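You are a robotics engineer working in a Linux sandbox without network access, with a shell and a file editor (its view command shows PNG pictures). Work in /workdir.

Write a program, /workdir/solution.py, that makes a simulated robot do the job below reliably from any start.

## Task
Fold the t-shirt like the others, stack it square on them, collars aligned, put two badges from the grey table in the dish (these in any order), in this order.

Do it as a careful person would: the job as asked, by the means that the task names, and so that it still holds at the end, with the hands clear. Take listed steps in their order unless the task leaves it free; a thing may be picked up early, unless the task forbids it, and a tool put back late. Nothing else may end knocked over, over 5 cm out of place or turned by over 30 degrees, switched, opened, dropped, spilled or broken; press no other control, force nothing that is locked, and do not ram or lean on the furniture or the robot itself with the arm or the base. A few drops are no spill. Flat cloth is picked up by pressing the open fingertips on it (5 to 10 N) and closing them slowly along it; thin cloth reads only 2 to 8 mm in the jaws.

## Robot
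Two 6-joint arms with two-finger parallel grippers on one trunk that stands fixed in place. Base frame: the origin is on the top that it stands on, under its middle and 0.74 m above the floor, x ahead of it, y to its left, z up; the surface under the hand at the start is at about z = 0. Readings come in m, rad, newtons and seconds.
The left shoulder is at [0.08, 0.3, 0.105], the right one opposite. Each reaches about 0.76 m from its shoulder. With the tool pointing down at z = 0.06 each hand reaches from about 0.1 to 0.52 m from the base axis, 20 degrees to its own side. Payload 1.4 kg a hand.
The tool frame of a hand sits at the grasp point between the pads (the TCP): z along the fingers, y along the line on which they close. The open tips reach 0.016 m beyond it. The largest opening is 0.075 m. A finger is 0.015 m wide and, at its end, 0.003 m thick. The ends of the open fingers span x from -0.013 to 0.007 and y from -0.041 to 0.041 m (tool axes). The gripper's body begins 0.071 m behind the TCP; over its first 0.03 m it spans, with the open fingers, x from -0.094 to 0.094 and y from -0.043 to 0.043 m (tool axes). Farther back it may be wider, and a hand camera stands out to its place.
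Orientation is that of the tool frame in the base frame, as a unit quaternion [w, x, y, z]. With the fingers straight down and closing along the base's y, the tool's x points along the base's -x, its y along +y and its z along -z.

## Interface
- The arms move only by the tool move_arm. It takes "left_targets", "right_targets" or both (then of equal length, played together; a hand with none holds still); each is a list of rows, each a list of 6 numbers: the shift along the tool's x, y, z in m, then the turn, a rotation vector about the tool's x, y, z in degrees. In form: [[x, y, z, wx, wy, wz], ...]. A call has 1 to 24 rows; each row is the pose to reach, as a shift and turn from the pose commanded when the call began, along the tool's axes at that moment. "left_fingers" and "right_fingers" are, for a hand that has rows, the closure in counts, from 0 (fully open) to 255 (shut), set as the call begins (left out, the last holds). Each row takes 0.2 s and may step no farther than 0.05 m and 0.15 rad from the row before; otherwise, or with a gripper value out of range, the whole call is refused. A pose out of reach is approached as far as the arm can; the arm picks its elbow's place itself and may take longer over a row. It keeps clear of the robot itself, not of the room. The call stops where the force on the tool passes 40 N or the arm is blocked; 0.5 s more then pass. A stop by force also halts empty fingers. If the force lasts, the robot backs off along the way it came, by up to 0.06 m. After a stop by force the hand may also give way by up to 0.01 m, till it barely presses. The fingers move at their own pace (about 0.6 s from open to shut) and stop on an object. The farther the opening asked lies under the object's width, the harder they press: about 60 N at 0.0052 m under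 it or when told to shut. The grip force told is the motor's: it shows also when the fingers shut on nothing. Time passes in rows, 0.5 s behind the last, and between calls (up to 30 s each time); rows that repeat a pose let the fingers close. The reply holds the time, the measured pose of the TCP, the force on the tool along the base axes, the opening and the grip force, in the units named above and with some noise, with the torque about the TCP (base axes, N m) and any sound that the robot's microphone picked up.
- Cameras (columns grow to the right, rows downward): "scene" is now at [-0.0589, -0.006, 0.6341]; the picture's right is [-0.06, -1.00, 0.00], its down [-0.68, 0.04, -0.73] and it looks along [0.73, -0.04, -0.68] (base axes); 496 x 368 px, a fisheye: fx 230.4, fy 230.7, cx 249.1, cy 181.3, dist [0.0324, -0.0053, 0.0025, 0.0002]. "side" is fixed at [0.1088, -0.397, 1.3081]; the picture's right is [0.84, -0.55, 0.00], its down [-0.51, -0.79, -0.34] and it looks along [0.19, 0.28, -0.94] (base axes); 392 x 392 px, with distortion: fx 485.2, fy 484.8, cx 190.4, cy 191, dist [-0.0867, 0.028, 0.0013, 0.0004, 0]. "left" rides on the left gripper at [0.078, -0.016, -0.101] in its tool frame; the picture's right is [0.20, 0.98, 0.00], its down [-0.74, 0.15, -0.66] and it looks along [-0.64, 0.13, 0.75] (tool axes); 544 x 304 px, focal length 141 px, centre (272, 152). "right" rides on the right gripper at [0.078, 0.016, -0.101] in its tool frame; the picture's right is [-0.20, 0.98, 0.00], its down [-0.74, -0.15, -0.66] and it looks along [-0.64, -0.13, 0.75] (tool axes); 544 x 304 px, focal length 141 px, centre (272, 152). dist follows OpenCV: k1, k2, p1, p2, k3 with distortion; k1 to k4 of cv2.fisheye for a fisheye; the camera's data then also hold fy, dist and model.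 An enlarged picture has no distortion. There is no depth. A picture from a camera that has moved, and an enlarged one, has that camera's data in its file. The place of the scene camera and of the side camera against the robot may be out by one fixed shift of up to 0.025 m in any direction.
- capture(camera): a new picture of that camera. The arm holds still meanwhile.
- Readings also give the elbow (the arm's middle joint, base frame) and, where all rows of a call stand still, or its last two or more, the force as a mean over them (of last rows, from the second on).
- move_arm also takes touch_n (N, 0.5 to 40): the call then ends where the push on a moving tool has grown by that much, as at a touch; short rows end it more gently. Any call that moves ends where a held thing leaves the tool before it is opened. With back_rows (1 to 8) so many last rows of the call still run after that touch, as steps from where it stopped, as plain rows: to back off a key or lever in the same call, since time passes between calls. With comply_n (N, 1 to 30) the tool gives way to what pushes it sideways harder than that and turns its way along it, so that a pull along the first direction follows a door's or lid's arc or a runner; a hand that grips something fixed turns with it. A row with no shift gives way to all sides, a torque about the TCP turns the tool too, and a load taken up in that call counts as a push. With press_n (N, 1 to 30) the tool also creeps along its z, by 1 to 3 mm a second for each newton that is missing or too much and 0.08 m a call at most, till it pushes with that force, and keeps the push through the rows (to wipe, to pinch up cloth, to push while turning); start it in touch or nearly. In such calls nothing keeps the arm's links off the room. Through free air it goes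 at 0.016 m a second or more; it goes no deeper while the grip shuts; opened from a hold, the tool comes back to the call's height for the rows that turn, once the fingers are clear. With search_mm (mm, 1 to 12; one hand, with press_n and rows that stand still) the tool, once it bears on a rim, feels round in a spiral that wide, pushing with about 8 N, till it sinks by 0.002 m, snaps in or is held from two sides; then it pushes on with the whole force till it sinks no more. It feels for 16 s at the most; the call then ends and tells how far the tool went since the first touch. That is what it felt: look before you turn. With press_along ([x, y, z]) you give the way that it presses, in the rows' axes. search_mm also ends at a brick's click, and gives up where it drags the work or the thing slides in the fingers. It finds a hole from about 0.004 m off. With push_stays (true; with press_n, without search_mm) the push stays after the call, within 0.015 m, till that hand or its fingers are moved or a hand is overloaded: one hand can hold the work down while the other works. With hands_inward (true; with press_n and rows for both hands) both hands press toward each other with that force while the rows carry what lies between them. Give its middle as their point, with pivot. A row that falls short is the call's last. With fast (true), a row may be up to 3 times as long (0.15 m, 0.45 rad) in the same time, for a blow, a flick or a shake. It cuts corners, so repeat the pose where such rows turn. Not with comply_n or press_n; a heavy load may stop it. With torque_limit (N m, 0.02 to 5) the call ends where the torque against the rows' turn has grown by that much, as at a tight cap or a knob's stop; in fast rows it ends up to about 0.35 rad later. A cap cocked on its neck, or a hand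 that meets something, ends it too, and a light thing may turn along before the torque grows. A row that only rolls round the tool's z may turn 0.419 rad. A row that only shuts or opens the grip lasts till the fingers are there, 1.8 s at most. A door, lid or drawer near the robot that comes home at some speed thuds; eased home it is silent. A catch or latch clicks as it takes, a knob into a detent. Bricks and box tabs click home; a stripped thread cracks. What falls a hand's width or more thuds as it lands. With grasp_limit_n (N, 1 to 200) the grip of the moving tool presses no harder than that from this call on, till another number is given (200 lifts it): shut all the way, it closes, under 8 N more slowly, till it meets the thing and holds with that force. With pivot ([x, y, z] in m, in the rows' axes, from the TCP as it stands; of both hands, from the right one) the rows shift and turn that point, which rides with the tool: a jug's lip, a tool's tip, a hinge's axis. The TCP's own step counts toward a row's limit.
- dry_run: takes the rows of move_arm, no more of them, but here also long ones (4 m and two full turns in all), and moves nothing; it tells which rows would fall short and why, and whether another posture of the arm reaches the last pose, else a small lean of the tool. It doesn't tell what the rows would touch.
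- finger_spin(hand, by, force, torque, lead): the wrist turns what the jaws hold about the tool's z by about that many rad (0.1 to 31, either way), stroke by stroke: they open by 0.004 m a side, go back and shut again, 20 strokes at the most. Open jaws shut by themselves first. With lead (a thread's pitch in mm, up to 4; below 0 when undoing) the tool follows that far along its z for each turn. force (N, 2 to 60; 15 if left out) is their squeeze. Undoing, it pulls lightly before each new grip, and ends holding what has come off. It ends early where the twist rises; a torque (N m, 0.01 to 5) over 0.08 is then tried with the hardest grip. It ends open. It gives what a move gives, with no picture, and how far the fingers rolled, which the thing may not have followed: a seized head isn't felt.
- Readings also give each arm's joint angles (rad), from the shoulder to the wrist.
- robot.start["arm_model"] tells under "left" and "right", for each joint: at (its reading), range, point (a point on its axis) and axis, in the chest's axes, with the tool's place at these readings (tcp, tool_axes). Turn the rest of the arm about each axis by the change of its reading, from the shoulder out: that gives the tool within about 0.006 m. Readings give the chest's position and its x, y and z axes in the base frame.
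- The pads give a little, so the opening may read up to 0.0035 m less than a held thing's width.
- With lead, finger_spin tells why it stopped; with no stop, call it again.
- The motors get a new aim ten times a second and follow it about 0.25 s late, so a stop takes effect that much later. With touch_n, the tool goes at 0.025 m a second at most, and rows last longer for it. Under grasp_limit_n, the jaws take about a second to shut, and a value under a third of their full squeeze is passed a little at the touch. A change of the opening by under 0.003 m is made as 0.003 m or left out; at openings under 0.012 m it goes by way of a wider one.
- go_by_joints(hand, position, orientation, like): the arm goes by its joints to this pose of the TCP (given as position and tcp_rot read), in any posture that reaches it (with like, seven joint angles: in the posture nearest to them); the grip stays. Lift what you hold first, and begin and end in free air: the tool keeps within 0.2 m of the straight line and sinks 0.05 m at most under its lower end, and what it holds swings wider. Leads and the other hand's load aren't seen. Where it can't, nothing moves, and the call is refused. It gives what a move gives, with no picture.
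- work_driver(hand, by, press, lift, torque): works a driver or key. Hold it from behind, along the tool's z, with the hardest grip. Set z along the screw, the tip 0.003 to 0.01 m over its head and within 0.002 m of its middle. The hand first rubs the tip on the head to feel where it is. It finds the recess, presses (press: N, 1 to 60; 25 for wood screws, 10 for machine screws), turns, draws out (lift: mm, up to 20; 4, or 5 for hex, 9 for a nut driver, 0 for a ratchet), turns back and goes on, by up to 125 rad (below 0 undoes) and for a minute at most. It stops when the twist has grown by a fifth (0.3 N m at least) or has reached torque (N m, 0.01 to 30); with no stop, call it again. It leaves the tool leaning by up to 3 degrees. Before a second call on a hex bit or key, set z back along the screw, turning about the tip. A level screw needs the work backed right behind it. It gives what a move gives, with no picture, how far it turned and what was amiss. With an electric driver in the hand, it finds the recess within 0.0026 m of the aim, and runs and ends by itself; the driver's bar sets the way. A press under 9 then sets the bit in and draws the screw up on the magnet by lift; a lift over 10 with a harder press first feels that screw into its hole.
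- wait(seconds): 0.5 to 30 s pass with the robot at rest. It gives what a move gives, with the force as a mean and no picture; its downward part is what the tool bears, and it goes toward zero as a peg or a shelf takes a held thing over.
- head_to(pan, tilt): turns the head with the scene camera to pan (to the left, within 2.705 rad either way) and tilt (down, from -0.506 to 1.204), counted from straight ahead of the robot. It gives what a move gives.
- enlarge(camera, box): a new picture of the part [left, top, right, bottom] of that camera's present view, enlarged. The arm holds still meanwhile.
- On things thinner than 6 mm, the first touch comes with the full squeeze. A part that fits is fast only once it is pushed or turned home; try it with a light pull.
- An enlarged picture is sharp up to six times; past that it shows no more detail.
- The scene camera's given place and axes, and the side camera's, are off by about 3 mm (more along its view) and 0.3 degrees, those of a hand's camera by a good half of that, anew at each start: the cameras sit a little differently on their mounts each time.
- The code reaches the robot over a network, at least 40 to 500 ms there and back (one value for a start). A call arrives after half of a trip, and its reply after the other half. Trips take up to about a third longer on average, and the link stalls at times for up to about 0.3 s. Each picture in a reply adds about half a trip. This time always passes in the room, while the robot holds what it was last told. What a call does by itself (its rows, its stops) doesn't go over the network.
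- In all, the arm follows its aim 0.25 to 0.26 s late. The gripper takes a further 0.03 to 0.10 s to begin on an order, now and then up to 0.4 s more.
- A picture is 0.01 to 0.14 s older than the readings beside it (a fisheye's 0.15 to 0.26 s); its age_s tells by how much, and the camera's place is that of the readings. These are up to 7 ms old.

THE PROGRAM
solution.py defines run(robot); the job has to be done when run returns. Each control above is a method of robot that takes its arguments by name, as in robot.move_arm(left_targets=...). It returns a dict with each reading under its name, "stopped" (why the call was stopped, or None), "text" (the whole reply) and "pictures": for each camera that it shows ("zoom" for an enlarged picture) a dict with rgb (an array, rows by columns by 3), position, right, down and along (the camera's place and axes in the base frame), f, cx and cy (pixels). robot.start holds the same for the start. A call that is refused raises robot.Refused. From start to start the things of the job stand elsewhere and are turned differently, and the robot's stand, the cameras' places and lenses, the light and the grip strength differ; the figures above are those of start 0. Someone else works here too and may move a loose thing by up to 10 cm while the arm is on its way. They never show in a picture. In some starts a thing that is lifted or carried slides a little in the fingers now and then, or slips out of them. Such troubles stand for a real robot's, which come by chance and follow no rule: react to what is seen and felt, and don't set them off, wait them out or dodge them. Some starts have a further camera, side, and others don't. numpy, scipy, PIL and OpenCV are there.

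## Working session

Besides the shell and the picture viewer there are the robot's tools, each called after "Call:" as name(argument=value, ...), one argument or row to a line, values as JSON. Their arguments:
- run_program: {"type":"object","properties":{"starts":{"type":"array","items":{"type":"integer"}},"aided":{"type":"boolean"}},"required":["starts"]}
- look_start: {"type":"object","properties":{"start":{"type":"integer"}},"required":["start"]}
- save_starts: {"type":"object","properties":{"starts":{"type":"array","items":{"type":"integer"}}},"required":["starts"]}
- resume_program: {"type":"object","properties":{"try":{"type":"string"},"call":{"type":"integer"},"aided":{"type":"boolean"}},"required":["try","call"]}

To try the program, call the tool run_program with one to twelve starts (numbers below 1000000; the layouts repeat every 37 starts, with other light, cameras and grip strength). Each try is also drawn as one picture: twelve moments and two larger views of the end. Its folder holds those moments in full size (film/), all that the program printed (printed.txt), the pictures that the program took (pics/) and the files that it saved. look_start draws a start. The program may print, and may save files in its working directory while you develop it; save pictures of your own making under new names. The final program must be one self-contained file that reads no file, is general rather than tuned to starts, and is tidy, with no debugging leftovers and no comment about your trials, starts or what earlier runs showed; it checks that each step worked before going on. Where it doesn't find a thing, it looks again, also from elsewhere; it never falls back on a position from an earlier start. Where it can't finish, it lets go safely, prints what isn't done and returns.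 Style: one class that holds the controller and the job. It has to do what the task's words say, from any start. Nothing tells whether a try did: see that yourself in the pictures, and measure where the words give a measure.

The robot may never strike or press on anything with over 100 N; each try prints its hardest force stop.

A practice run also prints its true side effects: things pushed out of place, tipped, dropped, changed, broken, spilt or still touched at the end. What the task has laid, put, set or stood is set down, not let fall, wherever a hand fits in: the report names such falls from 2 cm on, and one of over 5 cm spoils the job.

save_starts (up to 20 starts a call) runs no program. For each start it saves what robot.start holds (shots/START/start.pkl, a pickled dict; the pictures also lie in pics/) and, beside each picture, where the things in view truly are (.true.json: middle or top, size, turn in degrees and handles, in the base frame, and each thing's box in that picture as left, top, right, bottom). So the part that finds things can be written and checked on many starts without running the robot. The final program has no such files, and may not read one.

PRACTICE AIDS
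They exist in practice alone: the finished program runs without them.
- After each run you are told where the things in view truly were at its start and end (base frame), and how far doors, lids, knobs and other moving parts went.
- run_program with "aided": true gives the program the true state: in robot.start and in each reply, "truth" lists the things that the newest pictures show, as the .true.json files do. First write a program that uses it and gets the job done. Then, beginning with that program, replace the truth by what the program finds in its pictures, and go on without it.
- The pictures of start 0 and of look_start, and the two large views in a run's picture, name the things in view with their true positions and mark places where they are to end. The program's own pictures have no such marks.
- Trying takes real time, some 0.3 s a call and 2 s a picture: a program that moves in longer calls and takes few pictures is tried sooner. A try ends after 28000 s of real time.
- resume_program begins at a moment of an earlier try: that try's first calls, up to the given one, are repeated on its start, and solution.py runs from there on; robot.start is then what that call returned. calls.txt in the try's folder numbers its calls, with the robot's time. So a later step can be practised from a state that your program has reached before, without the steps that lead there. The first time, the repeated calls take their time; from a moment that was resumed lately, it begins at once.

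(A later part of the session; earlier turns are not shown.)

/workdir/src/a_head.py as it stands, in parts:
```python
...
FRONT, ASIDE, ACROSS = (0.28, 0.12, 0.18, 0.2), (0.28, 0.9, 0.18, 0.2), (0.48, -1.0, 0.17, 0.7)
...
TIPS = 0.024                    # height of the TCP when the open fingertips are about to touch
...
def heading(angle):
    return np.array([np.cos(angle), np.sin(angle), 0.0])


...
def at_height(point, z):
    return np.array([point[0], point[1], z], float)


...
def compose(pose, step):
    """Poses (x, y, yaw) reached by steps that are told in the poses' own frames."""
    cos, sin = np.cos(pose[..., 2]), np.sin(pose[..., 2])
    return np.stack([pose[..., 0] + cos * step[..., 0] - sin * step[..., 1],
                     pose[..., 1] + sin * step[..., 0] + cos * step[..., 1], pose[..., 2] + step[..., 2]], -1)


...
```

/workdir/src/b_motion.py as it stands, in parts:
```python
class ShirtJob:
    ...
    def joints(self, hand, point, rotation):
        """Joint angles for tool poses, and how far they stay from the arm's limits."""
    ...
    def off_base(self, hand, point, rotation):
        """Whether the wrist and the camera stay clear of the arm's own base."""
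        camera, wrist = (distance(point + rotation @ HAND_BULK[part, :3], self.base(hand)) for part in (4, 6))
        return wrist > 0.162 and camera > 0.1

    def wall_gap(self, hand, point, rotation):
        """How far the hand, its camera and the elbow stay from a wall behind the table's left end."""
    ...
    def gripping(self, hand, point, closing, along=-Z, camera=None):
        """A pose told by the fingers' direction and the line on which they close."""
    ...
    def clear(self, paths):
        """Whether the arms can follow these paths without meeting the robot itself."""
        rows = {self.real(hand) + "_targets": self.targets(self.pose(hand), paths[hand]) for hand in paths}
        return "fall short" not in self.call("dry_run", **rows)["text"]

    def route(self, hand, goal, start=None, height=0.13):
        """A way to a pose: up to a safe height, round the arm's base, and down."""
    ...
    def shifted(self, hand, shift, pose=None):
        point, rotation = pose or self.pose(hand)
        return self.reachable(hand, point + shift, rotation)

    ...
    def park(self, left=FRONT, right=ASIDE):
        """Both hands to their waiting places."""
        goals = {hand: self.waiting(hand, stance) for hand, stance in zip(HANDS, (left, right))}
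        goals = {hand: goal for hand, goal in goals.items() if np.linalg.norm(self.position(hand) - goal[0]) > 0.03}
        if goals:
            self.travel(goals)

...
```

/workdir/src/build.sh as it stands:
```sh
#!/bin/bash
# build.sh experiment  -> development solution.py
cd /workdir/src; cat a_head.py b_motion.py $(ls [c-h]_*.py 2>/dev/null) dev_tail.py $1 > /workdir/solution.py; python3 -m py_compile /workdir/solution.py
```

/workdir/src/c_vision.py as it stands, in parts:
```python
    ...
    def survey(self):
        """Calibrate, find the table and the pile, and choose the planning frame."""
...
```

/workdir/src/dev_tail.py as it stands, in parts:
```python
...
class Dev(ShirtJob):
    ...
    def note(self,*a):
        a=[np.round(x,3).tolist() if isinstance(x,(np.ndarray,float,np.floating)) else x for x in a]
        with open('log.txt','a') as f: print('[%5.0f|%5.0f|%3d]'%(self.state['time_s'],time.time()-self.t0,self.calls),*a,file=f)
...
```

View /workdir/v/a.jpg

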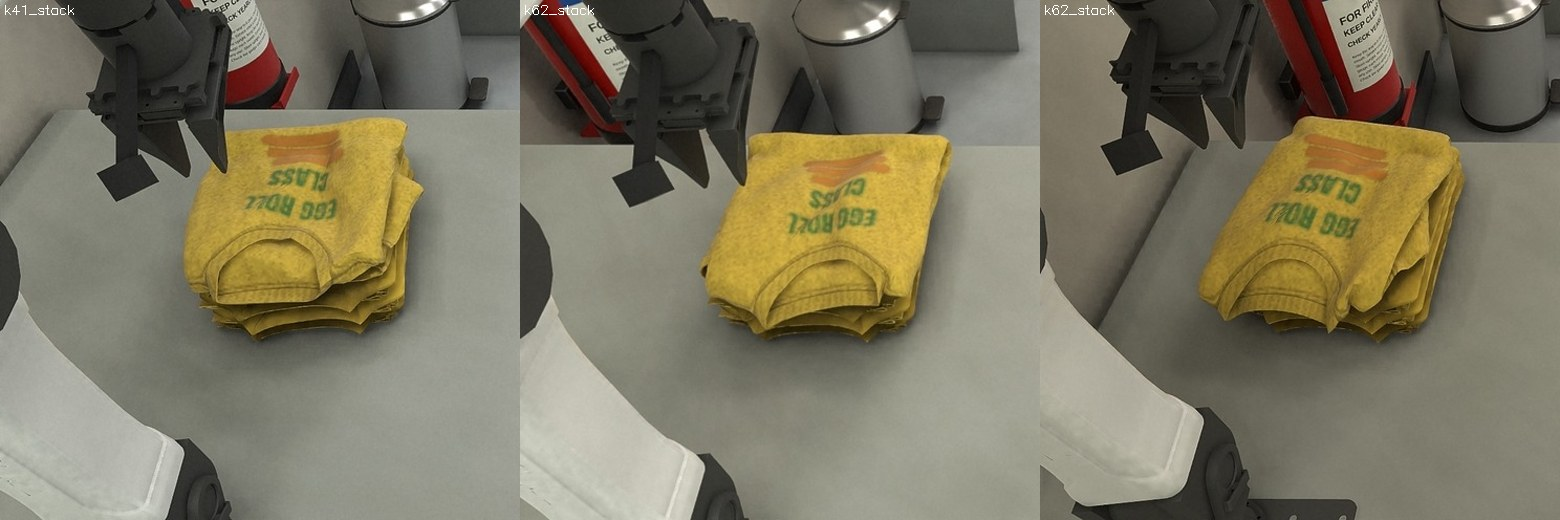

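View /workdir/v/b.jpg

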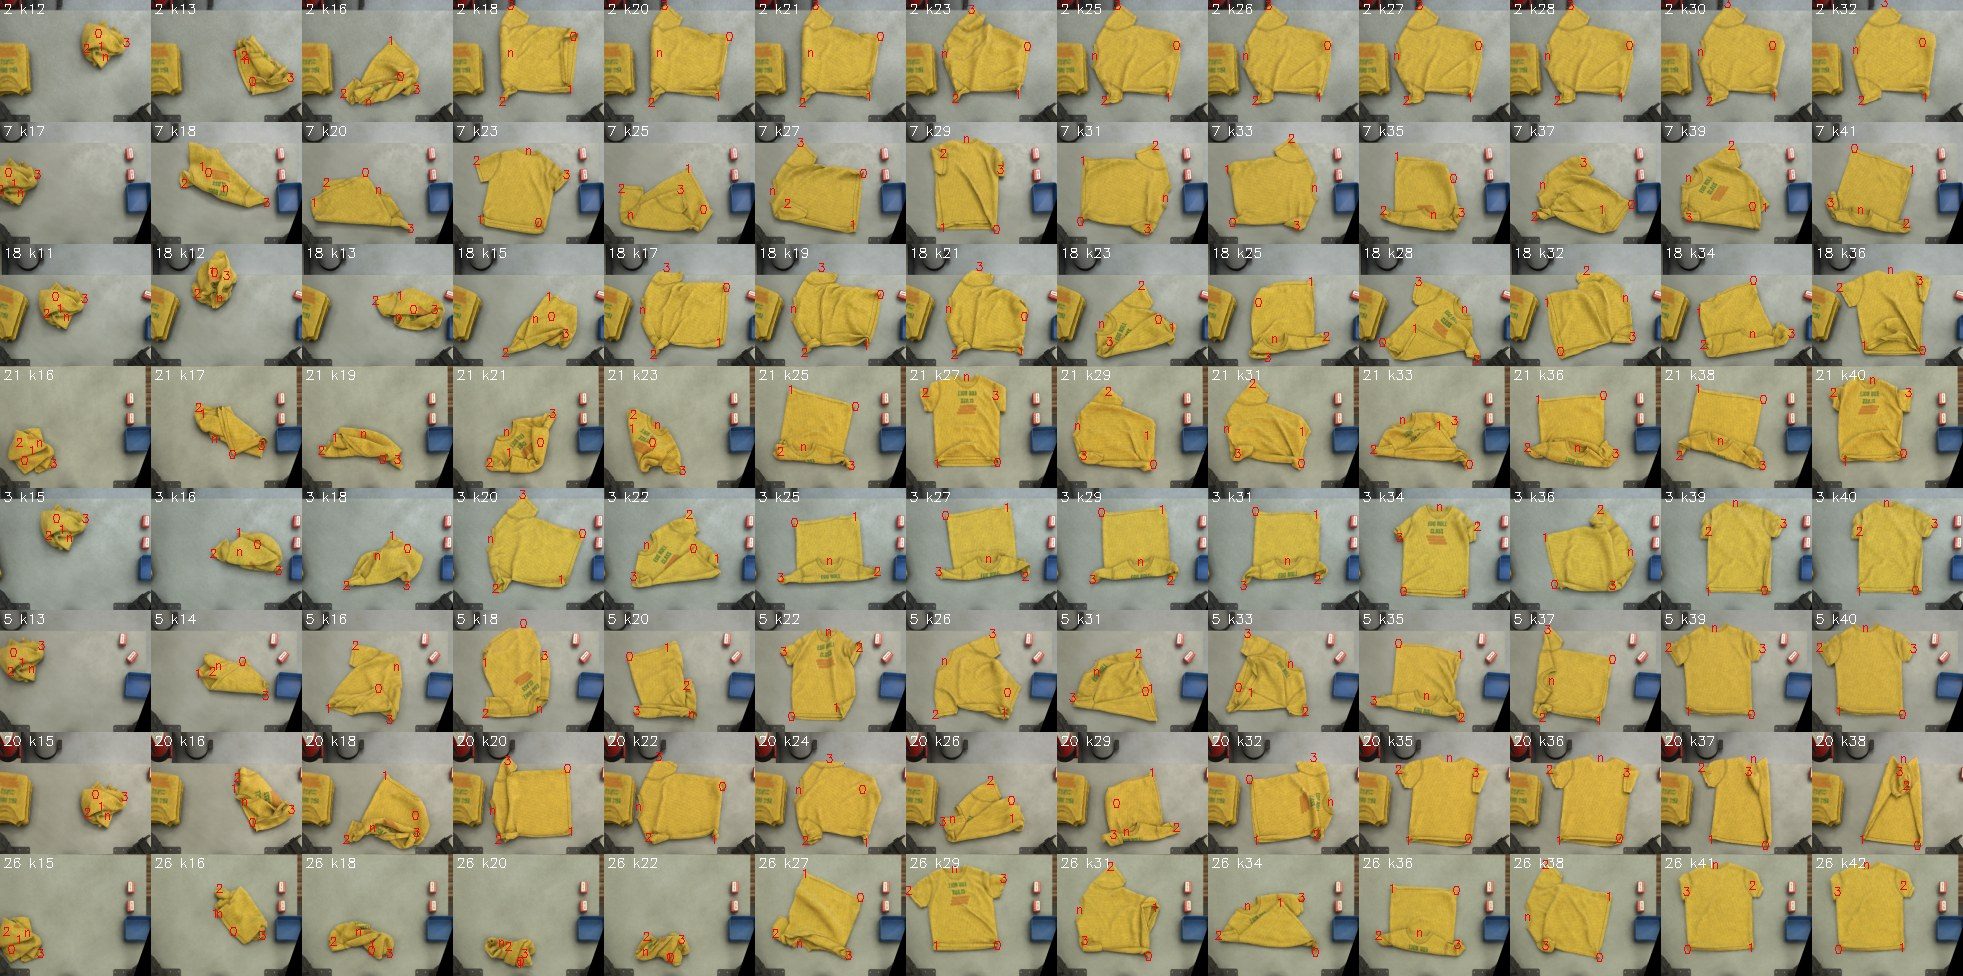

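```bash
cd /workdir/runs; grep -vE "things|took|put |pile seen|yaws|seen|sag" 047_start2/log.txt | sed -n '12,42p' | cut -c1-260; echo; for s in 18 20 7 3; do echo == $s; grep -E " no | pair |trouble|stop" 047_start$s/log.txt | cut -c1-250 | sed 's/would fall short//' | head -22; done
```

```text
[  107|  446| 69] pair [0.202, 0.128, 3.016] [0.428, -0.087, 1.525] new right True 69
[  120|  530| 74] pinch l p[0.202, 0.13, 0.019] f[1.2, -0.3, 7.9] gap0.0038 r p[0.426, -0.089, 0.019] f[3.4, 1.7, 6.1] gap0.0026
[  130|  623| 78] laid l p[0.16, 0.098, 0.033] f[2.3, -1.5, 1.3] gap0.0036 r p[0.216, -0.203, 0.031] f[2.4, 0.5, 0.2] gap0.0024
[  141|  669| 85] no (0.0, 0.0) posture of the arm reaches the last pose)
right hand would fall short: row 5 (row 5: the arm would meet the other arm; short by 0.059 m and 0.401 rad; another posture of the arm reaches the last pose)
[  141|  670| 86] no (0.6, 0.0) posture of the arm reaches the last pose)
right hand would fall short: row 5 (row 5: the arm would meet the other arm; short by 0.059 m and 0.401 rad; another posture of the arm reaches the last pose)
[  141|  671| 87] no (0.0, 0.6) left hand would fall short: row 7, 8 (row 7: the arm would meet the other arm; short by 0.06 m and 0.035 rad; another posture of the arm reaches the last pose)
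[  141|  672| 88] no (0.6, 0.6) ture of the arm reaches the last pose)
right hand would fall short: row 5, 6 (row 5: the arm would meet the other arm; short by 0.005 m and 0.017 rad; another posture of the arm reaches the last pose)
[  141|  672| 88] pair [0.213, -0.213, 1.461] [0.483, -0.243, 1.461] hem False 88
[  141|  672| 89] pair [0.177, 0.096, 3.821] [0.221, -0.208, -0.748] side True 89
[  155|  729| 94] pinch l p[0.174, 0.096, 0.018] f[-1.3, -1.6, 6.6] gap0.0040 r p[0.22, -0.208, 0.018] f[0.5, 1.7, 9.3] gap0.0028
[  165|  813| 98] laid l p[0.167, 0.103, 0.033] f[2.7, -2.3, 0.3] gap0.0038 r p[0.214, -0.198, 0.033] f[3.3, 1.0, 1.4] gap0.0028
[  171|  837|105] pair [0.186, -0.198, 1.372] [0.459, -0.249, 1.372] hem True 105
[  178|  843|110] short r p[0.393, -0.398, 0.145] f[4.1, -0.1, 1.4] gap0.0398 ['right hand out of reach, approached as far as the arm can: row 9 (row 9: the arm would meet the other arm; short by 0.028 m and 0.227 rad)']
[  178|  843|110] trouble the arm fell short
[  186|  852|118] no (0.0, 0.0) posture of the arm reaches the last pose)
right hand would fall short: row 5 (row 5: the arm would meet the other arm; short by 0.048 m and 0.349 rad; another posture of the arm reaches the last pose)
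[  186|  853|119] no (0.6, 0.0) posture of the arm reaches the last pose)
right hand would fall short: row 5 (row 5: the arm would meet the other arm; short by 0.054 m and 0.384 rad; another posture of the arm reaches the last pose)
[  186|  853|120] no (0.0, 0.6) left hand would fall short: row 5, 7, 8 (row 5: the arm would meet the other arm; short by 0.012 m and 0.017 rad; another posture of the arm reaches the last pose)
[  186|  854|121] no (0.6, 0.6) ture of the arm reaches the last pose)
right hand would fall short: row 5, 6 (row 5: the arm would meet the other arm; short by 0.004 m and 0.017 rad; another posture of the arm reaches the last pose)
[  186|  854|121] pair [0.185, -0.198, 1.372] [0.459, -0.249, 1.372] hem False 121
[  186|  855|122] pair [0.169, 0.11, 3.972] [0.193, -0.191, -1.07] side True 122
[  200|  915|127] pinch l p[0.164, 0.107, 0.018] f[-0.6, -1.2, 8.0] gap0.0032 r p[0.195, -0.193, 0.018] f[0.7, 0.6, 7.8] gap0.0032
[  210| 1000|131] laid l p[0.17, 0.098, 0.032] f[2.4, -3.3, 0.6] gap0.0032 r p[0.216, -0.193, 0.032] f[1.5, 0.0, 0.8] gap0.0030
[  216| 1028|138] no (0.0, 0.0) posture of the arm reaches the last pose)
right hand would fall short: row 5 (row 5: the arm would meet the other arm; short by 0.014 m and 0.105 rad; another posture of the arm reaches the last pose)
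[  216| 1029|139] no (0.6, 0.0) posture of the arm reaches the last pose)

== 18
[   71|  177| 54] stop r p[0.423, 0.04, 0.42] f[-0.7, -0.7, -2.0] gap0.0000
[   71|  177| 54] trouble the arm stopped: stopped in row 16 (right hand): the held thing left the tool; the commanded pose is now the measured one
[  100|  364| 73] pair [0.37, -0.027, 2.641] [0.263, -0.3, -0.812] new left True 73
[  128|  652| 89] pair [0.132, 0.076, 3.357] [0.383, -0.12, 1.765] new right True 89
[  156|  835|105] no (0.0, 0.0) posture of the arm reaches the last pose)
[  156|  836|106] no (0.6, 0.0) posture of the arm reaches the last pose)
[  156|  837|107] no (0.0, 0.6) ture of the arm reaches the last pose)
[  156|  838|108] no (0.6, 0.6) ture of the arm reaches the last pose)
[  156|  838|108] pair [0.169, -0.223, 1.521] [0.438, -0.235, 1.521] hem False 108
[  156|  838|109] pair [0.127, 0.096, 3.824] [0.178, -0.215, -0.681] side True 109
[  182|  993|125] no (0.0, 0.0) sture of the arm reaches the last pose)
[  182|  994|126] no (0.6, 0.0) posture of the arm reaches the last pose)
[  182|  994|127] no (0.0, 0.6) sture of the arm reaches the last pose)
[  182|  995|128] no (0.6, 0.6) ture of the arm reaches the last pose)
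[  182|  995|128] pair [0.167, -0.196, 1.349] [0.403, -0.248, 1.349] hem False 128
[  182|  996|129] pair [0.139, 0.092, 3.928] [0.179, -0.195, -1.096] side True 129
[  206| 1148|145] pair [0.494, 0.019, 1.756] [0.218, -0.208, -0.123] new left True 145
[  234| 1353|161] pair [0.128, 0.136, 3.708] [0.42, -0.065, 1.416] new right True 161
[  262| 1559|177] pair [0.44, 0.001, 1.737] [0.19, -0.216, 0.603] new left True 177
[  290| 1772|195] pair [0.148, 0.192, 3.729] [0.443, 0.052, 2.001] new right True 195
[  321| 1933|215] pair [0.485, 0.001, 2.088] [0.253, -0.225, 0.068] new left True 215
[  349| 2097|231] pair [0.35, 0.149, 3.552] [0.452, -0.088, 3.552] hem True 231
== 20
[   88|  204| 63] pair [0.447, -0.09, 2.392] [0.26, -0.32, -0.444] new left True 63
[  114|  383| 79] pair [0.14, 0.114, 3.569] [0.415, -0.065, 1.627] new right True 79
[  144|  582| 95] no (0.0, 0.0) posture of the arm reaches the last pose)
[  144|  584| 96] no (0.6, 0.0) posture of the arm reaches the last pose)
[  144|  584| 97] no (0.0, 0.6) r posture of the arm reaches the last pose)
[  144|  585| 98] no (0.6, 0.6) r posture of the arm reaches the last pose)
[  144|  585| 98] pair [0.167, -0.219, 1.624] [0.453, -0.199, 1.624] hem False 98
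[  144|  586| 99] pair [0.138, 0.093, 4.65] [0.175, -0.21, -0.451] side True 99
[  175|  827|115] no (0.0, 0.0) posture of the arm reaches the last pose)
[  175|  828|116] no (0.6, 0.0) posture of the arm reaches the last pose)
[  175|  829|117] no (0.0, 0.6) posture of the arm reaches the last pose)
[  175|  830|118] no (0.6, 0.6) ture of the arm reaches the last pose)
[  175|  830|118] pair [0.143, -0.195, 1.437] [0.402, -0.228, 1.437] hem False 118
[  175|  831|119] pair [0.137, 0.118, 3.98] [0.157, -0.189, -0.637] side True 119
[  206| 1035|135] pair [0.479, 0.048, 1.9] [0.234, -0.21, -0.289] new left True 135
[  240| 1341|151] pair [0.146, 0.133, 3.6] [0.395, -0.066, 1.275] new right True 151
[  271| 1582|169] pair [0.427, -0.102, 1.39] [0.179, -0.22, 0.551] new left True 169
[  302| 1767|187] pair [0.127, 0.107, -1.481] [0.404, 0.131, -1.481] hem True 187
== 7
[   48|   49| 31] stop r p[0.322, -0.266, 0.059] f[-0.8, 0.0, 0.4] gap0.0000
[   48|   49| 31] the arm stopped: stopped in row 5 (right hand): the held thing left the tool; the commanded pose is now the measured one
[   51|   52| 33] stop r p[0.32, -0.267, 0.032] f[-1.4, 0.9, 1.1] gap0.0000
[   53|   53| 34] stop r p[0.32, -0.267, 0.032] f[3.1, 1.1, 1.8] gap0.0000
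[   72|   71| 46] stop r p[0.327, -0.267, 0.061] f[-0.5, 1.1, 0.4] gap0.0000
[   72|   71| 46] the arm stopped: stopped in row 5 (right hand): the held thing left the tool; the commanded pose is now the measured one
[   76|   73| 48] stop r p[0.326, -0.268, 0.032] f[-3.6, 0.6, 0.8] gap0.0000
[   77|   75| 49] stop r p[0.326, -0.269, 0.032] f[-2.6, -0.5, 1.4] gap0.0000
[  207|  489|121] pair [0.523, 0.146, 2.344] [0.264, -0.195, -0.534] new left True 121
[  237|  721|137] pair [0.26, 0.277, 2.604] [0.374, 0.047, 1.41] new right True 137
[  275|  935|155] pair [0.496, 0.023, 1.513] [0.2, -0.099, -0.239] new left True 155
[  307| 1117|171] pair [0.229, 0.25, 3.099] [0.404, -0.057, 1.321] new right True 171
[  344| 1355|187] no (0.0, 0.0) right hand : row 5, 6, 7, 8 (row 5: joint 6 at its end (1 is at the shoulder); short by 0.047 m and 2.199 rad; another posture of the arm reaches the last pose)
[  344| 1358|188] no (0.6, 0.0) right hand : row 5, 6, 7, 8 (row 5: joint 6 at its end (1 is at the shoulder); short by 0.047 m and 2.199 rad; another posture of the arm reaches the last pose)
[  344| 1358|189] no (0.0, 0.6) left hand : row 7 (row 7: the arm would meet the other arm; short by 0.025 m and 0.0 rad; another posture of the arm reaches the last pose)
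[  344| 1359|190] pair [0.129, -0.132, 1.45] [0.393, -0.165, 1.45] hem True 190
[  377| 1539|206] no (0.0, 0.0) ture of the arm reaches the last pose)
[  377| 1540|207] no (0.6, 0.0) e of the arm reaches the last pose)
[  377| 1541|208] no (0.0, 0.6) re of the arm reaches the last pose)
[  377| 1542|209] no (0.6, 0.6) right hand : row 6, 7 (row 6: the arm would meet the other arm; short by 0.006 m and 0.0 rad; another posture of the arm reaches the last pose)
[  377| 1542|209] pair [0.503, 0.203, 2.575] [0.15, 0.174, 4.014] side False 209
[  377| 1543|210] no (0.0, 0.0) ture of the arm reaches the last pose)
== 3
[  109|  265| 83] pair [0.335, 0.029, 2.991] [0.264, -0.261, -0.39] new left True 83
[  140|  550| 99] pair [0.189, 0.123, 3.406] [0.394, -0.094, 1.682] new right True 99
[  165|  736|115] pair [0.586, 0.002, 1.547] [0.242, -0.204, -0.31] new left True 115
[  190|  906|131] pair [0.187, 0.189, 3.713] [0.5, -0.062, 1.57] new right True 131
[  216| 1113|148] pair [0.499, -0.137, 3.23] [0.471, 0.138, 3.23] hem False 148
[  216| 1120|149] no (0.0, 0.0) eaches the last pose)
[  216| 1126|150] no (0.6, 0.0) eaches the last pose)
[  216| 1127|151] no (0.0, 0.6)  posture of the arm reaches the last pose)
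[  216| 1128|152] no (0.6, 0.6) posture of the arm reaches the last pose)
[  216| 1128|152] pair [0.236, -0.233, -0.511] [0.49, -0.131, 0.994] side False 152
[  216| 1129|153] no (0.0, 0.0) right hand : row 5 (row 5: the arm would meet the other arm; short by 0.242 m and 0.454 rad; another posture of the arm reaches the last pose)
[  216| 1130|154] no (0.6, 0.0) posture of the arm reaches the last pose)
[  216| 1130|155] no (0.0, 0.6) right hand : row 5 (row 5: the arm would meet the other arm; short by 0.104 m and 0.192 rad; another posture of the arm reaches the last pose)
[  216| 1131|156] no (0.6, 0.6) posture of the arm reaches the last pose)
[  216| 1131|156] pair [0.463, 0.134, 2.456] [0.204, 0.207, 3.044] side False 156
[  216| 1131|156] pair [0.236, -0.233, -0.511] [0.204, 0.207, 3.044] sleeves False 156
[  216| 1131|157] pair [0.204, 0.207, 3.044] [0.236, -0.233, -0.511] sleeves True 157
[  238| 1268|172] pair [0.545, -0.141, 3.276] [0.505, 0.137, 3.276] hem False 172
[  238| 1269|173] no (0.0, 0.0) posture of the arm reaches the last pose)
[  238| 1270|174] no (0.6, 0.0)  posture of the arm reaches the last pose)
[  238| 1271|175] no (0.0, 0.6) posture of the arm reaches the last pose)
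[  238| 1271|176] no (0.6, 0.6) posture of the arm reaches the last pose)
```

```bash
cd /workdir/runs; for s in 22 26 34; do echo == $s; grep -E "survey" 047_start$s/log.txt; grep -E "pile seen|push|FAIL|banned|stop|short " 047_start$s/log.txt | grep -v " no " | cut -c1-190 | sed -E 's/\|[ 0-9]+\|/|/; s/\[\(([-0-9., ]+)\), \([-0-9., ]+\), \(([-0-9., ]+)\)\]/T(\1)(\2)/' | head -32; done
```

```text
== 22
[   12|   13| 12] survey [0.003, -0.006, -0.013] 0.544 0.836 -0.358 [0.235, 0.61, -0.461] 1.0
[   22| 17] pile seen [0.235, 0.609, 5.81] 1.0 []
[   31| 21] pile seen [0.235, 0.609, -0.47] 1.0 []
right hand would fall short: row 5, 6, 7, 8 (row 5: the arm would meet the other arm; short by 0.089 m and 3.456 rad; another posture of the arm reaches the last pose)
right hand would fall short: row 5, 6, 7, 8 (row 5: the arm would meet the other arm; short by 0.087 m and 3.438 rad; another posture of the arm reaches the last pose)
right hand would fall short: row 5 (row 5: the arm would meet the other arm; short by 0.019 m and 0.105 rad; another posture of the arm reaches the last pose)
right hand would fall short: row 5, 7 (row 5: the arm would meet the other arm; short by 0.068 m and 0.384 rad; another posture of the arm reaches the last pose)
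[  457|260] pile seen [0.235, 0.609, -0.47] 1.0 []
[  457|261] banned [-0.118, 0.043, 0.0]
[  457|262] banned [-0.044, 0.102, 4.712]
[  457|263] banned [-0.118, -0.011, 0.0]
[  457|264] banned [-0.118, 0.016, 0.0]
[  457|265] banned [-0.118, -0.034, 0.0]
[  457|265] banned [-0.022, 0.102, 4.712]
[  457|265] banned [-0.001, 0.102, 4.712]
[  457|265] banned [0.02, 0.102, 4.712]
[  457|266] push [0.041, 0.101, 4.712] [-0.038, -0.092, -0.18] [[0.02, -0.01, 0.12], [-0.1, 0.01, -0.08]]
[  481|274] pile seen [0.186, 0.538, -0.646] 0.975 []
[  481|275] banned [-0.118, -0.022, 0.0]
[  481|276] banned [-0.118, 0.018, 0.0]
[  481|277] banned [-0.118, -0.044, 0.0]
[  481|278] banned [-0.118, 0.04, 0.0]
[  481|279] push [-0.032, 0.102, 4.712] [0.002, -0.04, 0.28] [[-0.1, 0.02, -0.2], [-0.1, 0.0, -0.03]]
[  501|287] pile seen [0.165, 0.516, -0.371] 1.0 []
[  501|288] banned [-0.118, -0.022, 0.0]
[  501|289] banned [-0.118, 0.005, 0.0]
[  501|290] banned [-0.118, -0.044, 0.0]
[  501|291] banned [-0.118, 0.04, 0.0]
[  501|292] push [0.118, -0.022, 3.142] [-0.02, 0.002, -0.036] [[-0.05, 0.08, -1.0], [-0.04, 0.09, -1.11]]
[  520|300] pile seen [0.155, 0.52, -0.423] 1.0 []
[  520|301] banned [-0.118, -0.007, 0.0]
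[  520|302] banned [-0.118, -0.03, 0.0]
[  520|303] banned [-0.118, 0.023, 0.0]
== 26
[    9|   12| 12] survey [-0.003, 0.01, -0.015] 0.65 0.356 -0.838 [0.253, -0.576, 3.352] 0.975
[   18| 17] pile seen [0.253, 0.576, 2.944] 0.975 []
[   26| 21] pile seen [0.254, 0.576, 2.933] 0.975 []
right hand would fall short: row 5 (row 5: the arm would meet the other arm; short by 0.071 m and 0.192 rad; another posture of the arm reaches the last pose)
right hand would fall short: row 5, 7 (row 5: the arm would meet the other arm; short by 0.046 m and 0.122 rad; another posture of the arm reaches the last pose)
right hand would fall short: row 5 (row 5: the arm would meet the other arm; short by 0.075 m and 0.192 rad; another posture of the arm reaches the last pose)
[  462|324] pile seen [0.253, 0.576, 2.932] 0.975 []
[  462|324] banned [0.118, 0.006, 3.142]
[  462|325] banned [0.118, -0.019, 3.142]
[  462|326] banned [0.118, -0.042, 3.142]
[  462|326] banned [-0.044, -0.102, 1.571]
[  462|327] push [0.023, -0.102, 1.571] [-0.025, 0.097, -0.3] [[-0.1, -0.03, 0.26], [-0.1, -0.02, 0.18]]
[  482|335] pile seen [0.235, 0.499, 2.592] 1.0 []
[  482|336] banned [0.118, -0.031, 3.142]
[  482|337] banned [0.118, -0.007, 3.142]
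[  482|338] push [-0.118, -0.006, 0.0] [0.078, 0.009, -0.56] [[-0.05, 0.08, -1.02], [0.02, 0.1, -1.78]]
[  500|346] pile seen [0.192, 0.542, 2.102] 0.975 []
[  500|347] push [0.118, -0.007, 3.142] [-0.153, 0.031, -0.8] [[-0.07, -0.07, 0.75], [-0.09, -0.05, 0.55]]
[  517|355] pile seen [0.229, 0.397, 1.434] 0.925 []
[  517|356] push [-0.118, -0.018, 0.0] [0.02, 0.004, -0.016] [[0.0, 0.1, -1.58], [0.01, 0.1, -1.71]]
[  532|364] pile seen [0.231, 0.422, 1.323] 0.925 []
[  532|365] banned [0.008, 0.102, 4.712]
[  532|366] banned [0.032, 0.101, 4.712]
[  532|367] push [-0.118, -0.04, 0.0] [0.057, 0.019, 0.048] [[0.02, 0.1, -1.81], [0.05, 0.09, -2.08]]
[  548|375] pile seen [0.241, 0.479, 1.237] 0.95 []
[  548|376] banned [0.04, 0.101, 4.712]
[  548|377] banned [0.018, 0.102, 4.712]
[  548|378] banned [-0.009, 0.102, 4.712]
[  548|379] push [0.118, 0.041, 3.142] [-0.057, -0.017, 0.18] [[-0.1, -0.02, 0.2], [-0.09, -0.04, 0.41]]
[  564|387] pile seen [0.241, 0.424, 1.37] 1.0 []
[  564|388] banned [0.042, 0.101, 4.712]
[  564|389] push [-0.118, -0.023, 0.0] [0.059, 0.012, 0.0] [[0.02, 0.1, -1.79], [0.05, 0.09, -2.11]]
[  579|397] pile seen [0.255, 0.482, 1.272] 0.975 []
== 34
[    9|   11| 12] survey [-0.01, -0.0, -0.015] 0.548 0.436 -0.758 [0.268, 0.235, 0.025] 1.0
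[   13| 14] pile seen [0.267, 0.235, 0.021] 1.0 T(0.264, 0.237, -0.02)(0.264, 0.234, 0.0)
[   13| 15] pile seen [0.267, 0.235, 0.02] 1.0 T(0.264, 0.237, -0.02)(0.264, 0.234, 0.0)
[   13| 16] pile seen [0.267, 0.235, 0.021] 1.0 T(0.264, 0.237, -0.02)(0.264, 0.234, 0.0)
right hand would fall short: row 5, 6, 8 (row 5: the arm would meet the other arm; short by 0.022 m and 0.052 rad; another posture of the arm reaches the last pose)
right hand would fall short: row 5, 6, 8 (row 5: the arm would meet the other arm; short by 0.022 m and 0.052 rad; another posture of the arm reaches the last pose)
right hand would fall short: row 5, 6, 8 (row 5: the arm would meet the other arm; short by 0.022 m and 0.052 rad; another posture of the arm reaches the last pose)
right hand would fall short: row 5, 6, 8 (row 5: the arm would meet the other arm; short by 0.022 m and 0.052 rad; another posture of the arm reaches the last pose)
right hand would fall short: row 4, 5 (row 4: the arm would meet the other arm; short by 0.015 m and 0.017 rad; another posture of the arm reaches the last pose)
right hand would fall short: row 5 (row 5: the arm would meet the other arm; short by 0.105 m and 0.087 rad; another posture of the arm reaches the last pose)
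right hand would fall short: row 4, 5, 6, 7 (row 4: the arm would meet the other arm; short by 0.011 m and 0.017 rad; another posture of the arm reaches the last pose)
right hand would fall short: row 5 (row 5: the arm would meet the other arm; short by 0.136 m and 0.192 rad; another posture of the arm reaches the last pose)
right hand would fall short: row 5 (row 5: the arm would meet the other arm; short by 0.1 m and 0.314 rad; another posture of the arm reaches the last pose)
right hand would fall short: row 5 (row 5: the arm would meet the other arm; short by 0.102 m and 0.332 rad; another posture of the arm reaches the last pose)
right hand would fall short: row 5, 7, 8 (row 5: the arm would meet the other arm; short by 0.044 m and 0.052 rad; another posture of the arm reaches the last pose)
[  322|240] pile seen [0.268, 0.238, 0.06] 1.0 T(0.262, 0.238, 0.02)(0.265, 0.238, 0.05)
[  322|240] banned [-0.021, 0.102, 4.712]
[  322|240] banned [-0.044, 0.102, 4.712]
[  322|240] banned [0.002, 0.102, 4.712]
[  322|241] push [0.118, 0.041, 3.142] [-0.02, -0.003, 0.1] [[-0.1, -0.01, 0.1], [-0.1, -0.02, 0.18]]
[  333|247] pile seen [0.251, 0.237, 0.084] 1.0 T(0.245, 0.235, 0.05)(0.248, 0.236, 0.07)
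[  333|247] banned [-0.025, 0.102, 4.712]
[  333|247] banned [0.005, 0.102, 4.712]
[  333|248] push [0.118, 0.029, 3.142] [-0.02, -0.003, 0.06] [[-0.1, -0.02, 0.16], [-0.1, -0.02, 0.22]]
[  343|254] pile seen [0.24, 0.235, 0.103] 1.0 T(0.235, 0.231, 0.07)(0.236, 0.233, 0.1)
[  343|254] banned [0.005, 0.102, 4.712]
[  343|254] banned [0.03, 0.101, 4.712]
[  353|262] pile seen [0.24, 0.234, 0.111] 1.0 T(0.235, 0.231, 0.07)(0.236, 0.233, 0.1)
[  353|262] banned [0.005, 0.102, 4.712]
[  353|262] banned [0.025, 0.102, 4.712]
[  362|270] pile seen [0.24, 0.234, 0.111] 1.0 T(0.235, 0.231, 0.07)(0.236, 0.233, 0.1)
[  362|270] banned [0.005, 0.102, 4.712]
[  362|270] banned [0.025, 0.102, 4.712]
```

```bash
cd /workdir/runs; sed -n '260,268p' 047_start22/calls.txt | cut -c1-300; cd ../dev; cat lib.py | head -50; cat t_plan3.py | head -50; ls /workdir/shots | tr '\n' ' '
```

```text
260 456.9 s enlarge
261 458.2 s dry_run
262 459.0 s dry_run
263 459.8 s dry_run
264 460.6 s dry_run
265 461.3 s dry_run
266 464.0 s dry_run
267 467.8 s move_arm
268 469.5 s move_arm
import sys,pickle,glob,os,numpy as np,cv2,importlib.util
sp=importlib.util.spec_from_file_location('sol','/workdir/solution.py');S=importlib.util.module_from_spec(sp);sp.loader.exec_module(S)
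def load(f): return pickle.load(open(f,'rb'))
def show(ims,cols,out='a',q=88):
    ims=[np.clip(i,0,255).astype(np.uint8) for i in ims];H=max(i.shape[0] for i in ims);W=max(i.shape[1] for i in ims)
    ims=[np.pad(i,((0,H-i.shape[0]),(0,W-i.shape[1]),(0,0))) for i in ims]
    while len(ims)%cols: ims.append(ims[0]*0)
    cv2.imwrite('/workdir/v/%s.jpg'%out,np.vstack([np.hstack(ims[i:i+cols]) for i in range(0,len(ims),cols)])[:,:,::-1],[1,q])
def label(im,t):
    im=np.ascontiguousarray(np.clip(im,0,255).astype(np.uint8));cv2.putText(im,str(t),(3,13),0,0.45,(255,255,255));return im
def job(state,mem=None):
    class R: start=state;Refused=KeyError
    c=S.ShirtJob(R);c.note=lambda *a:None;c.keep=lambda t,p,**k:p
    if mem: c.__dict__.update(mem)
    return c
from lib import *
from lay import truth
import time
np.set_printoptions(precision=2,suppress=True,linewidth=200)
G=S.GRID
for s in (2,6,9,12,18,19,20,25,27,29,33,34):
    T=truth(s);t=max([t for t in T if t['name'].startswith('folded')],key=lambda t:t['centre'][2]);m=np.sign(t['centre'][1])
    home=np.array([t['centre'][0],m*t['centre'][1],S.wrap(m*np.radians(t['yaw']-90))])
    c=job({});c.table_far=0.5 if s in(18,20,23,29) else 0.65 if m<0 else 0.55;c.middle=-0.05
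    c.table_left={6:.535,19:.535,29:.585,33:.51,34:.435}.get(s,min(e for e in (0.485,0.685,0.74,0.835) if e>home[1]+0.17))
    bl=(G[...,1]>c.table_left+0.01)|(G[...,0]<0)|((G[...,0]<0.105)&(G[...,1]<0.41));t0=time.time()
    spread=S.morph(S.shirt_shape(np.array([c.hem_line()-0.02,c.middle,0.])),cv2.MORPH_DILATE,0.012)
    ov=lambda p:(spread&S.filled(S.rectangle(p,p[2],*np.add(S.PILE[:2],2*S.PILE_MARGIN)))).sum()*4e-2
    print(s,home,c.table_left,'overlap cm2 %.0f'%ov(home))
    if ov(home)==0: continue
    for away in ([0.28,min(0.285,c.table_left-0.19),0],[0.365,0.325,0]):
      c.pile=home;out=''
      for goal,slack,ko in((np.array(away),[0.03,0.02,0.2],False),(np.array([0.365,np.clip(c.table_left-0.235,0.22,0.27),0]),[0.03,0.03,0.25],(G[...,1]<0.07)&(G[...,0]>0.26))):
        out+=' | '
        for k in range(7):
            if np.linalg.norm(np.r_[c.pile[:2]-goal[:2],S.wrap(c.pile[2]-goal[2])]/slack)<1: break
            try: ct,co=c.plan_push(goal,slack,bl|ko,[])
            except RuntimeError: out+='FAIL';break
            c.pile=S.compose(c.pile,co[-1]);out+='s%d:%.2f/%.1f '%(round(ct[2]/1.57),0.02*(len(co)-1),co[-1,2])
        out+='ov%.0f'%ov(c.pile)
      print('    ',out)
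0 1 10 11 110 12 13 14 147 15 16 17 18 184 19 2 20 21 22 221 23 24 25 258 26 27 28 29 295 3 30 31 32 33 34 35 36 37 38 39 4 5 6 7 73 8 9 
```

```bash
cd /workdir/runs; python3 - <<'E'
import glob,re,ast,pickle
L={}
for f in sorted(glob.glob('*_start*/log.txt')):
    s=int(f.split('start')[1].split('/')[0])%37
    for l in open(f):
        m=re.search(r'survey (\[.*?\]) (\S+) (\S+) (\S+) (\[.*?\])',l)
        if m:
            far,le,ri=map(float,m.groups()[1:4]);p=ast.literal_eval(m.group(5))
            if p[1]<0: le,ri,p=-ri,-le,[p[0],-p[1],-p[2]]
            p[2]=round((p[2]+3.1416)%6.2832-3.1416,2)
            L[s]=(far,le,ri,p)
for s in sorted(L): print(s,L[s])
pickle.dump(L,open('/workdir/dev/layouts.pkl','wb'))
E
```

```text
0 (0.596, 0.682, -0.512, [0.349, 0.473, 0.4])
1 (0.548, 0.834, -0.36, [0.291, 0.642, -0.47])
2 (0.596, 0.484, -0.71, [0.385, 0.146, -0.16])
3 (0.596, 0.684, -0.51, [0.282, 0.433, 0.23])
4 (0.594, 0.78, -0.414, [0.366, 0.502, 0.56])
5 (0.548, 0.834, -0.36, [0.347, 0.627, 0.4])
6 (0.544, 0.536, -0.658, [0.318, 0.255, 0.45])
7 (0.546, 0.834, -0.36, [0.337, 0.52, 0.45])
9 (0.594, 0.484, -0.71, [0.402, 0.265, -0.53])
13 (0.546, 0.834, -0.36, [0.379, 0.611, 0.04])
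18 (0.498, 0.686, -0.508, [0.295, 0.319, -0.34])
20 (0.496, 0.488, -0.706, [0.297, 0.21, 0.0])
21 (0.652, 0.836, -0.358, [0.167, 0.56, 2.8])
22 (0.544, 0.836, -0.358, [0.235, 0.61, -0.46])
23 (0.548, 0.73, -0.464, [0.333, 0.504, -0.1])
25 (0.644, 0.734, -0.46, [0.268, 0.363, 2.95])
26 (0.65, 0.838, -0.356, [0.253, 0.576, 2.93])
30 (0.544, 0.832, -0.362, [0.355, 0.612, -0.49])
34 (0.548, 0.436, -0.758, [0.268, 0.235, 0.02])
```

```bash
cd /workdir/src; cat > x5.py <<'E'
def run(robot):
    c=Dev(robot);c.survey()
    c.park(FRONT)
    contacts=np.array([[-0.118,0.043,0],[-0.118,-0.011,0],[0.118,0,np.pi],[-0.044,0.102,4.712],[0.0,0.102,4.712],[0.044,0.102,4.712],[0,-0.102,1.571]])
    for ct in contacts:
        place=compose(c.pile,ct)
        forward, across = heading(place[2]), heading(place[2] + np.pi / 2)
        for lean in np.arange(0.1, -0.21, -0.05):
            point, rotation = c.gripping("left", at_height(place, TIPS) - 0.02 * forward, across, lean * forward - Z, forward)
            if c.wall_gap("left", point, rotation) > 0.005 and c.off_base("left", point, rotation): break
        start=(point+0.008*Z,rotation)
        path=c.route("left",c.shifted("left",0.07*Z,start))+[start]
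        ok=c.clear({"left":path})
        c.note(ct,place,lean,'margins',[round(float(c.joints("left",*p)[1]),2) for p in path],'wall',[round(float(c.wall_gap("left",*p)),3) for p in path],c.joints("left",*start)[0],ok,'' if ok else c.state['text'][-220:].replace('\n',' '))
E
./build.sh x5.py
```

```text
(no output)
```

Call:
run_program(
  starts=[22,26,34],
  aided=true,
)

```text
start 22: the program ran to its end; ended at 27 s after 25 calls; force stops 0; side effects: none; picture: runs/048_start22/film.png
truly, at the start (base frame, m): yellow t-shirt middle [0.265, 0.252, 0.022], its own corners (two of the hem, then the upper outer ends) [[0.319, 0.267, 0.003], [0.26, 0.247, 0.002], [0.242, 0.319, 0.001], [0.29, 0.132, 0.002]], the middle of its top edge [0.214, 0.225, 0.002], 22% lying open; badge middle [0.395, -0.319, 0.008], turned 12.0 degrees; badge dish top [0.232, 0.015, 0.004], turned -76.0 degrees; badge middle [0.222, -0.165, 0.008], turned 137.0 degrees; dish middle [0.232, 0.015, 0.015], turned -76.0 degrees; folded yellow t-shirt middle [0.228, 0.61, 0.052], turned 63.0 degrees; folded yellow t-shirt middle [0.223, 0.604, 0.031], turned 64.0 degrees; folded yellow t-shirt middle [0.231, 0.607, 0.01], turned 61.0 degrees
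truly, at the end (base frame, m): yellow t-shirt middle [0.265, 0.252, 0.022], its own corners (two of the hem, then the upper outer ends) [[0.319, 0.267, 0.003], [0.26, 0.247, 0.002], [0.242, 0.319, 0.001], [0.29, 0.132, 0.002]], the middle of its top edge [0.214, 0.225, 0.002], 22% lying open; badge middle [0.395, -0.319, 0.008], turned 12.0 degrees; badge dish top [0.232, 0.015, 0.004], turned -76.0 degrees; badge middle [0.222, -0.165, 0.008], turned 137.0 degrees; folded yellow t-shirt middle [0.228, 0.61, 0.052], turned 63.0 degrees; folded yellow t-shirt middle [0.223, 0.604, 0.031], turned 64.0 degrees; folded yellow t-shirt middle [0.231, 0.607, 0.01], turned 61.0 degrees; dish middle [0.232, 0.015, 0.015], turned -76.0 degrees

start 26: the program ran to its end; ended at 22 s after 25 calls; force stops 0; side effects: none; picture: runs/048_start26/film.png
truly, at the start (base frame, m): yellow t-shirt middle [0.23, -0.252, 0.022], its own corners (two of the hem, then the upper outer ends) [[0.184, -0.284, 0.003], [0.233, -0.245, 0.002], [0.273, -0.307, 0.001], [0.166, -0.147, 0.002]], the middle of its top edge [0.268, -0.209, 0.002], 22% lying open; badge middle [0.155, 0.149, 0.008], turned -168.0 degrees; badge dish top [0.481, 0.26, 0.004], turned 132.0 degrees; badge middle [0.153, 0.057, 0.008], turned -4.0 degrees; dish middle [0.481, 0.26, 0.015], turned 132.0 degrees; folded yellow t-shirt middle [0.258, -0.571, 0.052], turned -78.0 degrees; folded yellow t-shirt middle [0.263, -0.561, 0.031], turned -77.0 degrees; folded yellow t-shirt middle [0.26, -0.567, 0.01], turned -79.0 degrees
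truly, at the end (base frame, m): yellow t-shirt middle [0.23, -0.252, 0.022], its own corners (two of the hem, then the upper outer ends) [[0.184, -0.284, 0.003], [0.233, -0.245, 0.002], [0.273, -0.307, 0.001], [0.166, -0.147, 0.002]], the middle of its top edge [0.268, -0.209, 0.002], 22% lying open; badge middle [0.155, 0.149, 0.008], turned -168.0 degrees; badge dish top [0.481, 0.26, 0.004], turned 132.0 degrees; badge middle [0.153, 0.057, 0.008], turned -4.0 degrees; folded yellow t-shirt middle [0.258, -0.571, 0.052], turned -78.0 degrees; folded yellow t-shirt middle [0.263, -0.561, 0.031], turned -77.0 degrees; folded yellow t-shirt middle [0.26, -0.567, 0.01], turned -79.0 degrees; dish middle [0.481, 0.26, 0.015], turned 132.0 degrees

start 34: the program ran to its end; ended at 13 s after 21 calls; force stops 0; side effects: none; picture: runs/048_start34/film.png
truly, at the start (base frame, m): yellow t-shirt middle [0.311, -0.186, 0.022], its own corners (two of the hem, then the upper outer ends) [[0.364, -0.17, 0.003], [0.306, -0.191, 0.002], [0.287, -0.12, 0.001], [0.338, -0.306, 0.002]], the middle of its top edge [0.26, -0.214, 0.002], 22% lying open; badge middle [0.397, -0.503, 0.008], turned 148.0 degrees; badge dish top [0.072, -0.529, 0.004], turned 22.0 degrees; badge middle [0.393, -0.348, 0.008], turned 13.0 degrees; dish middle [0.072, -0.529, 0.015], turned 22.0 degrees; folded yellow t-shirt middle [0.264, 0.234, 0.052], turned 90.0 degrees; folded yellow t-shirt middle [0.256, 0.229, 0.031], turned 91.0 degrees; folded yellow t-shirt middle [0.264, 0.237, 0.01], turned 89.0 degrees; fire extinguisher middle [0.801, 0.359, 0.07], turned 0.0 degrees
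truly, at the end (base frame, m): yellow t-shirt middle [0.311, -0.186, 0.022], its own corners (two of the hem, then the upper outer ends) [[0.364, -0.17, 0.003], [0.306, -0.191, 0.002], [0.287, -0.12, 0.001], [0.338, -0.306, 0.002]], the middle of its top edge [0.26, -0.214, 0.002], 22% lying open; badge middle [0.397, -0.503, 0.008], turned 148.0 degrees; badge dish top [0.072, -0.529, 0.004], turned 22.0 degrees; badge middle [0.393, -0.348, 0.008], turned 13.0 degrees; folded yellow t-shirt middle [0.264, 0.234, 0.052], turned 90.0 degrees; folded yellow t-shirt middle [0.256, 0.229, 0.031], turned 91.0 degrees; folded yellow t-shirt middle [0.264, 0.237, 0.01], turned 89.0 degrees; dish middle [0.072, -0.529, 0.015], turned 22.0 degrees
```

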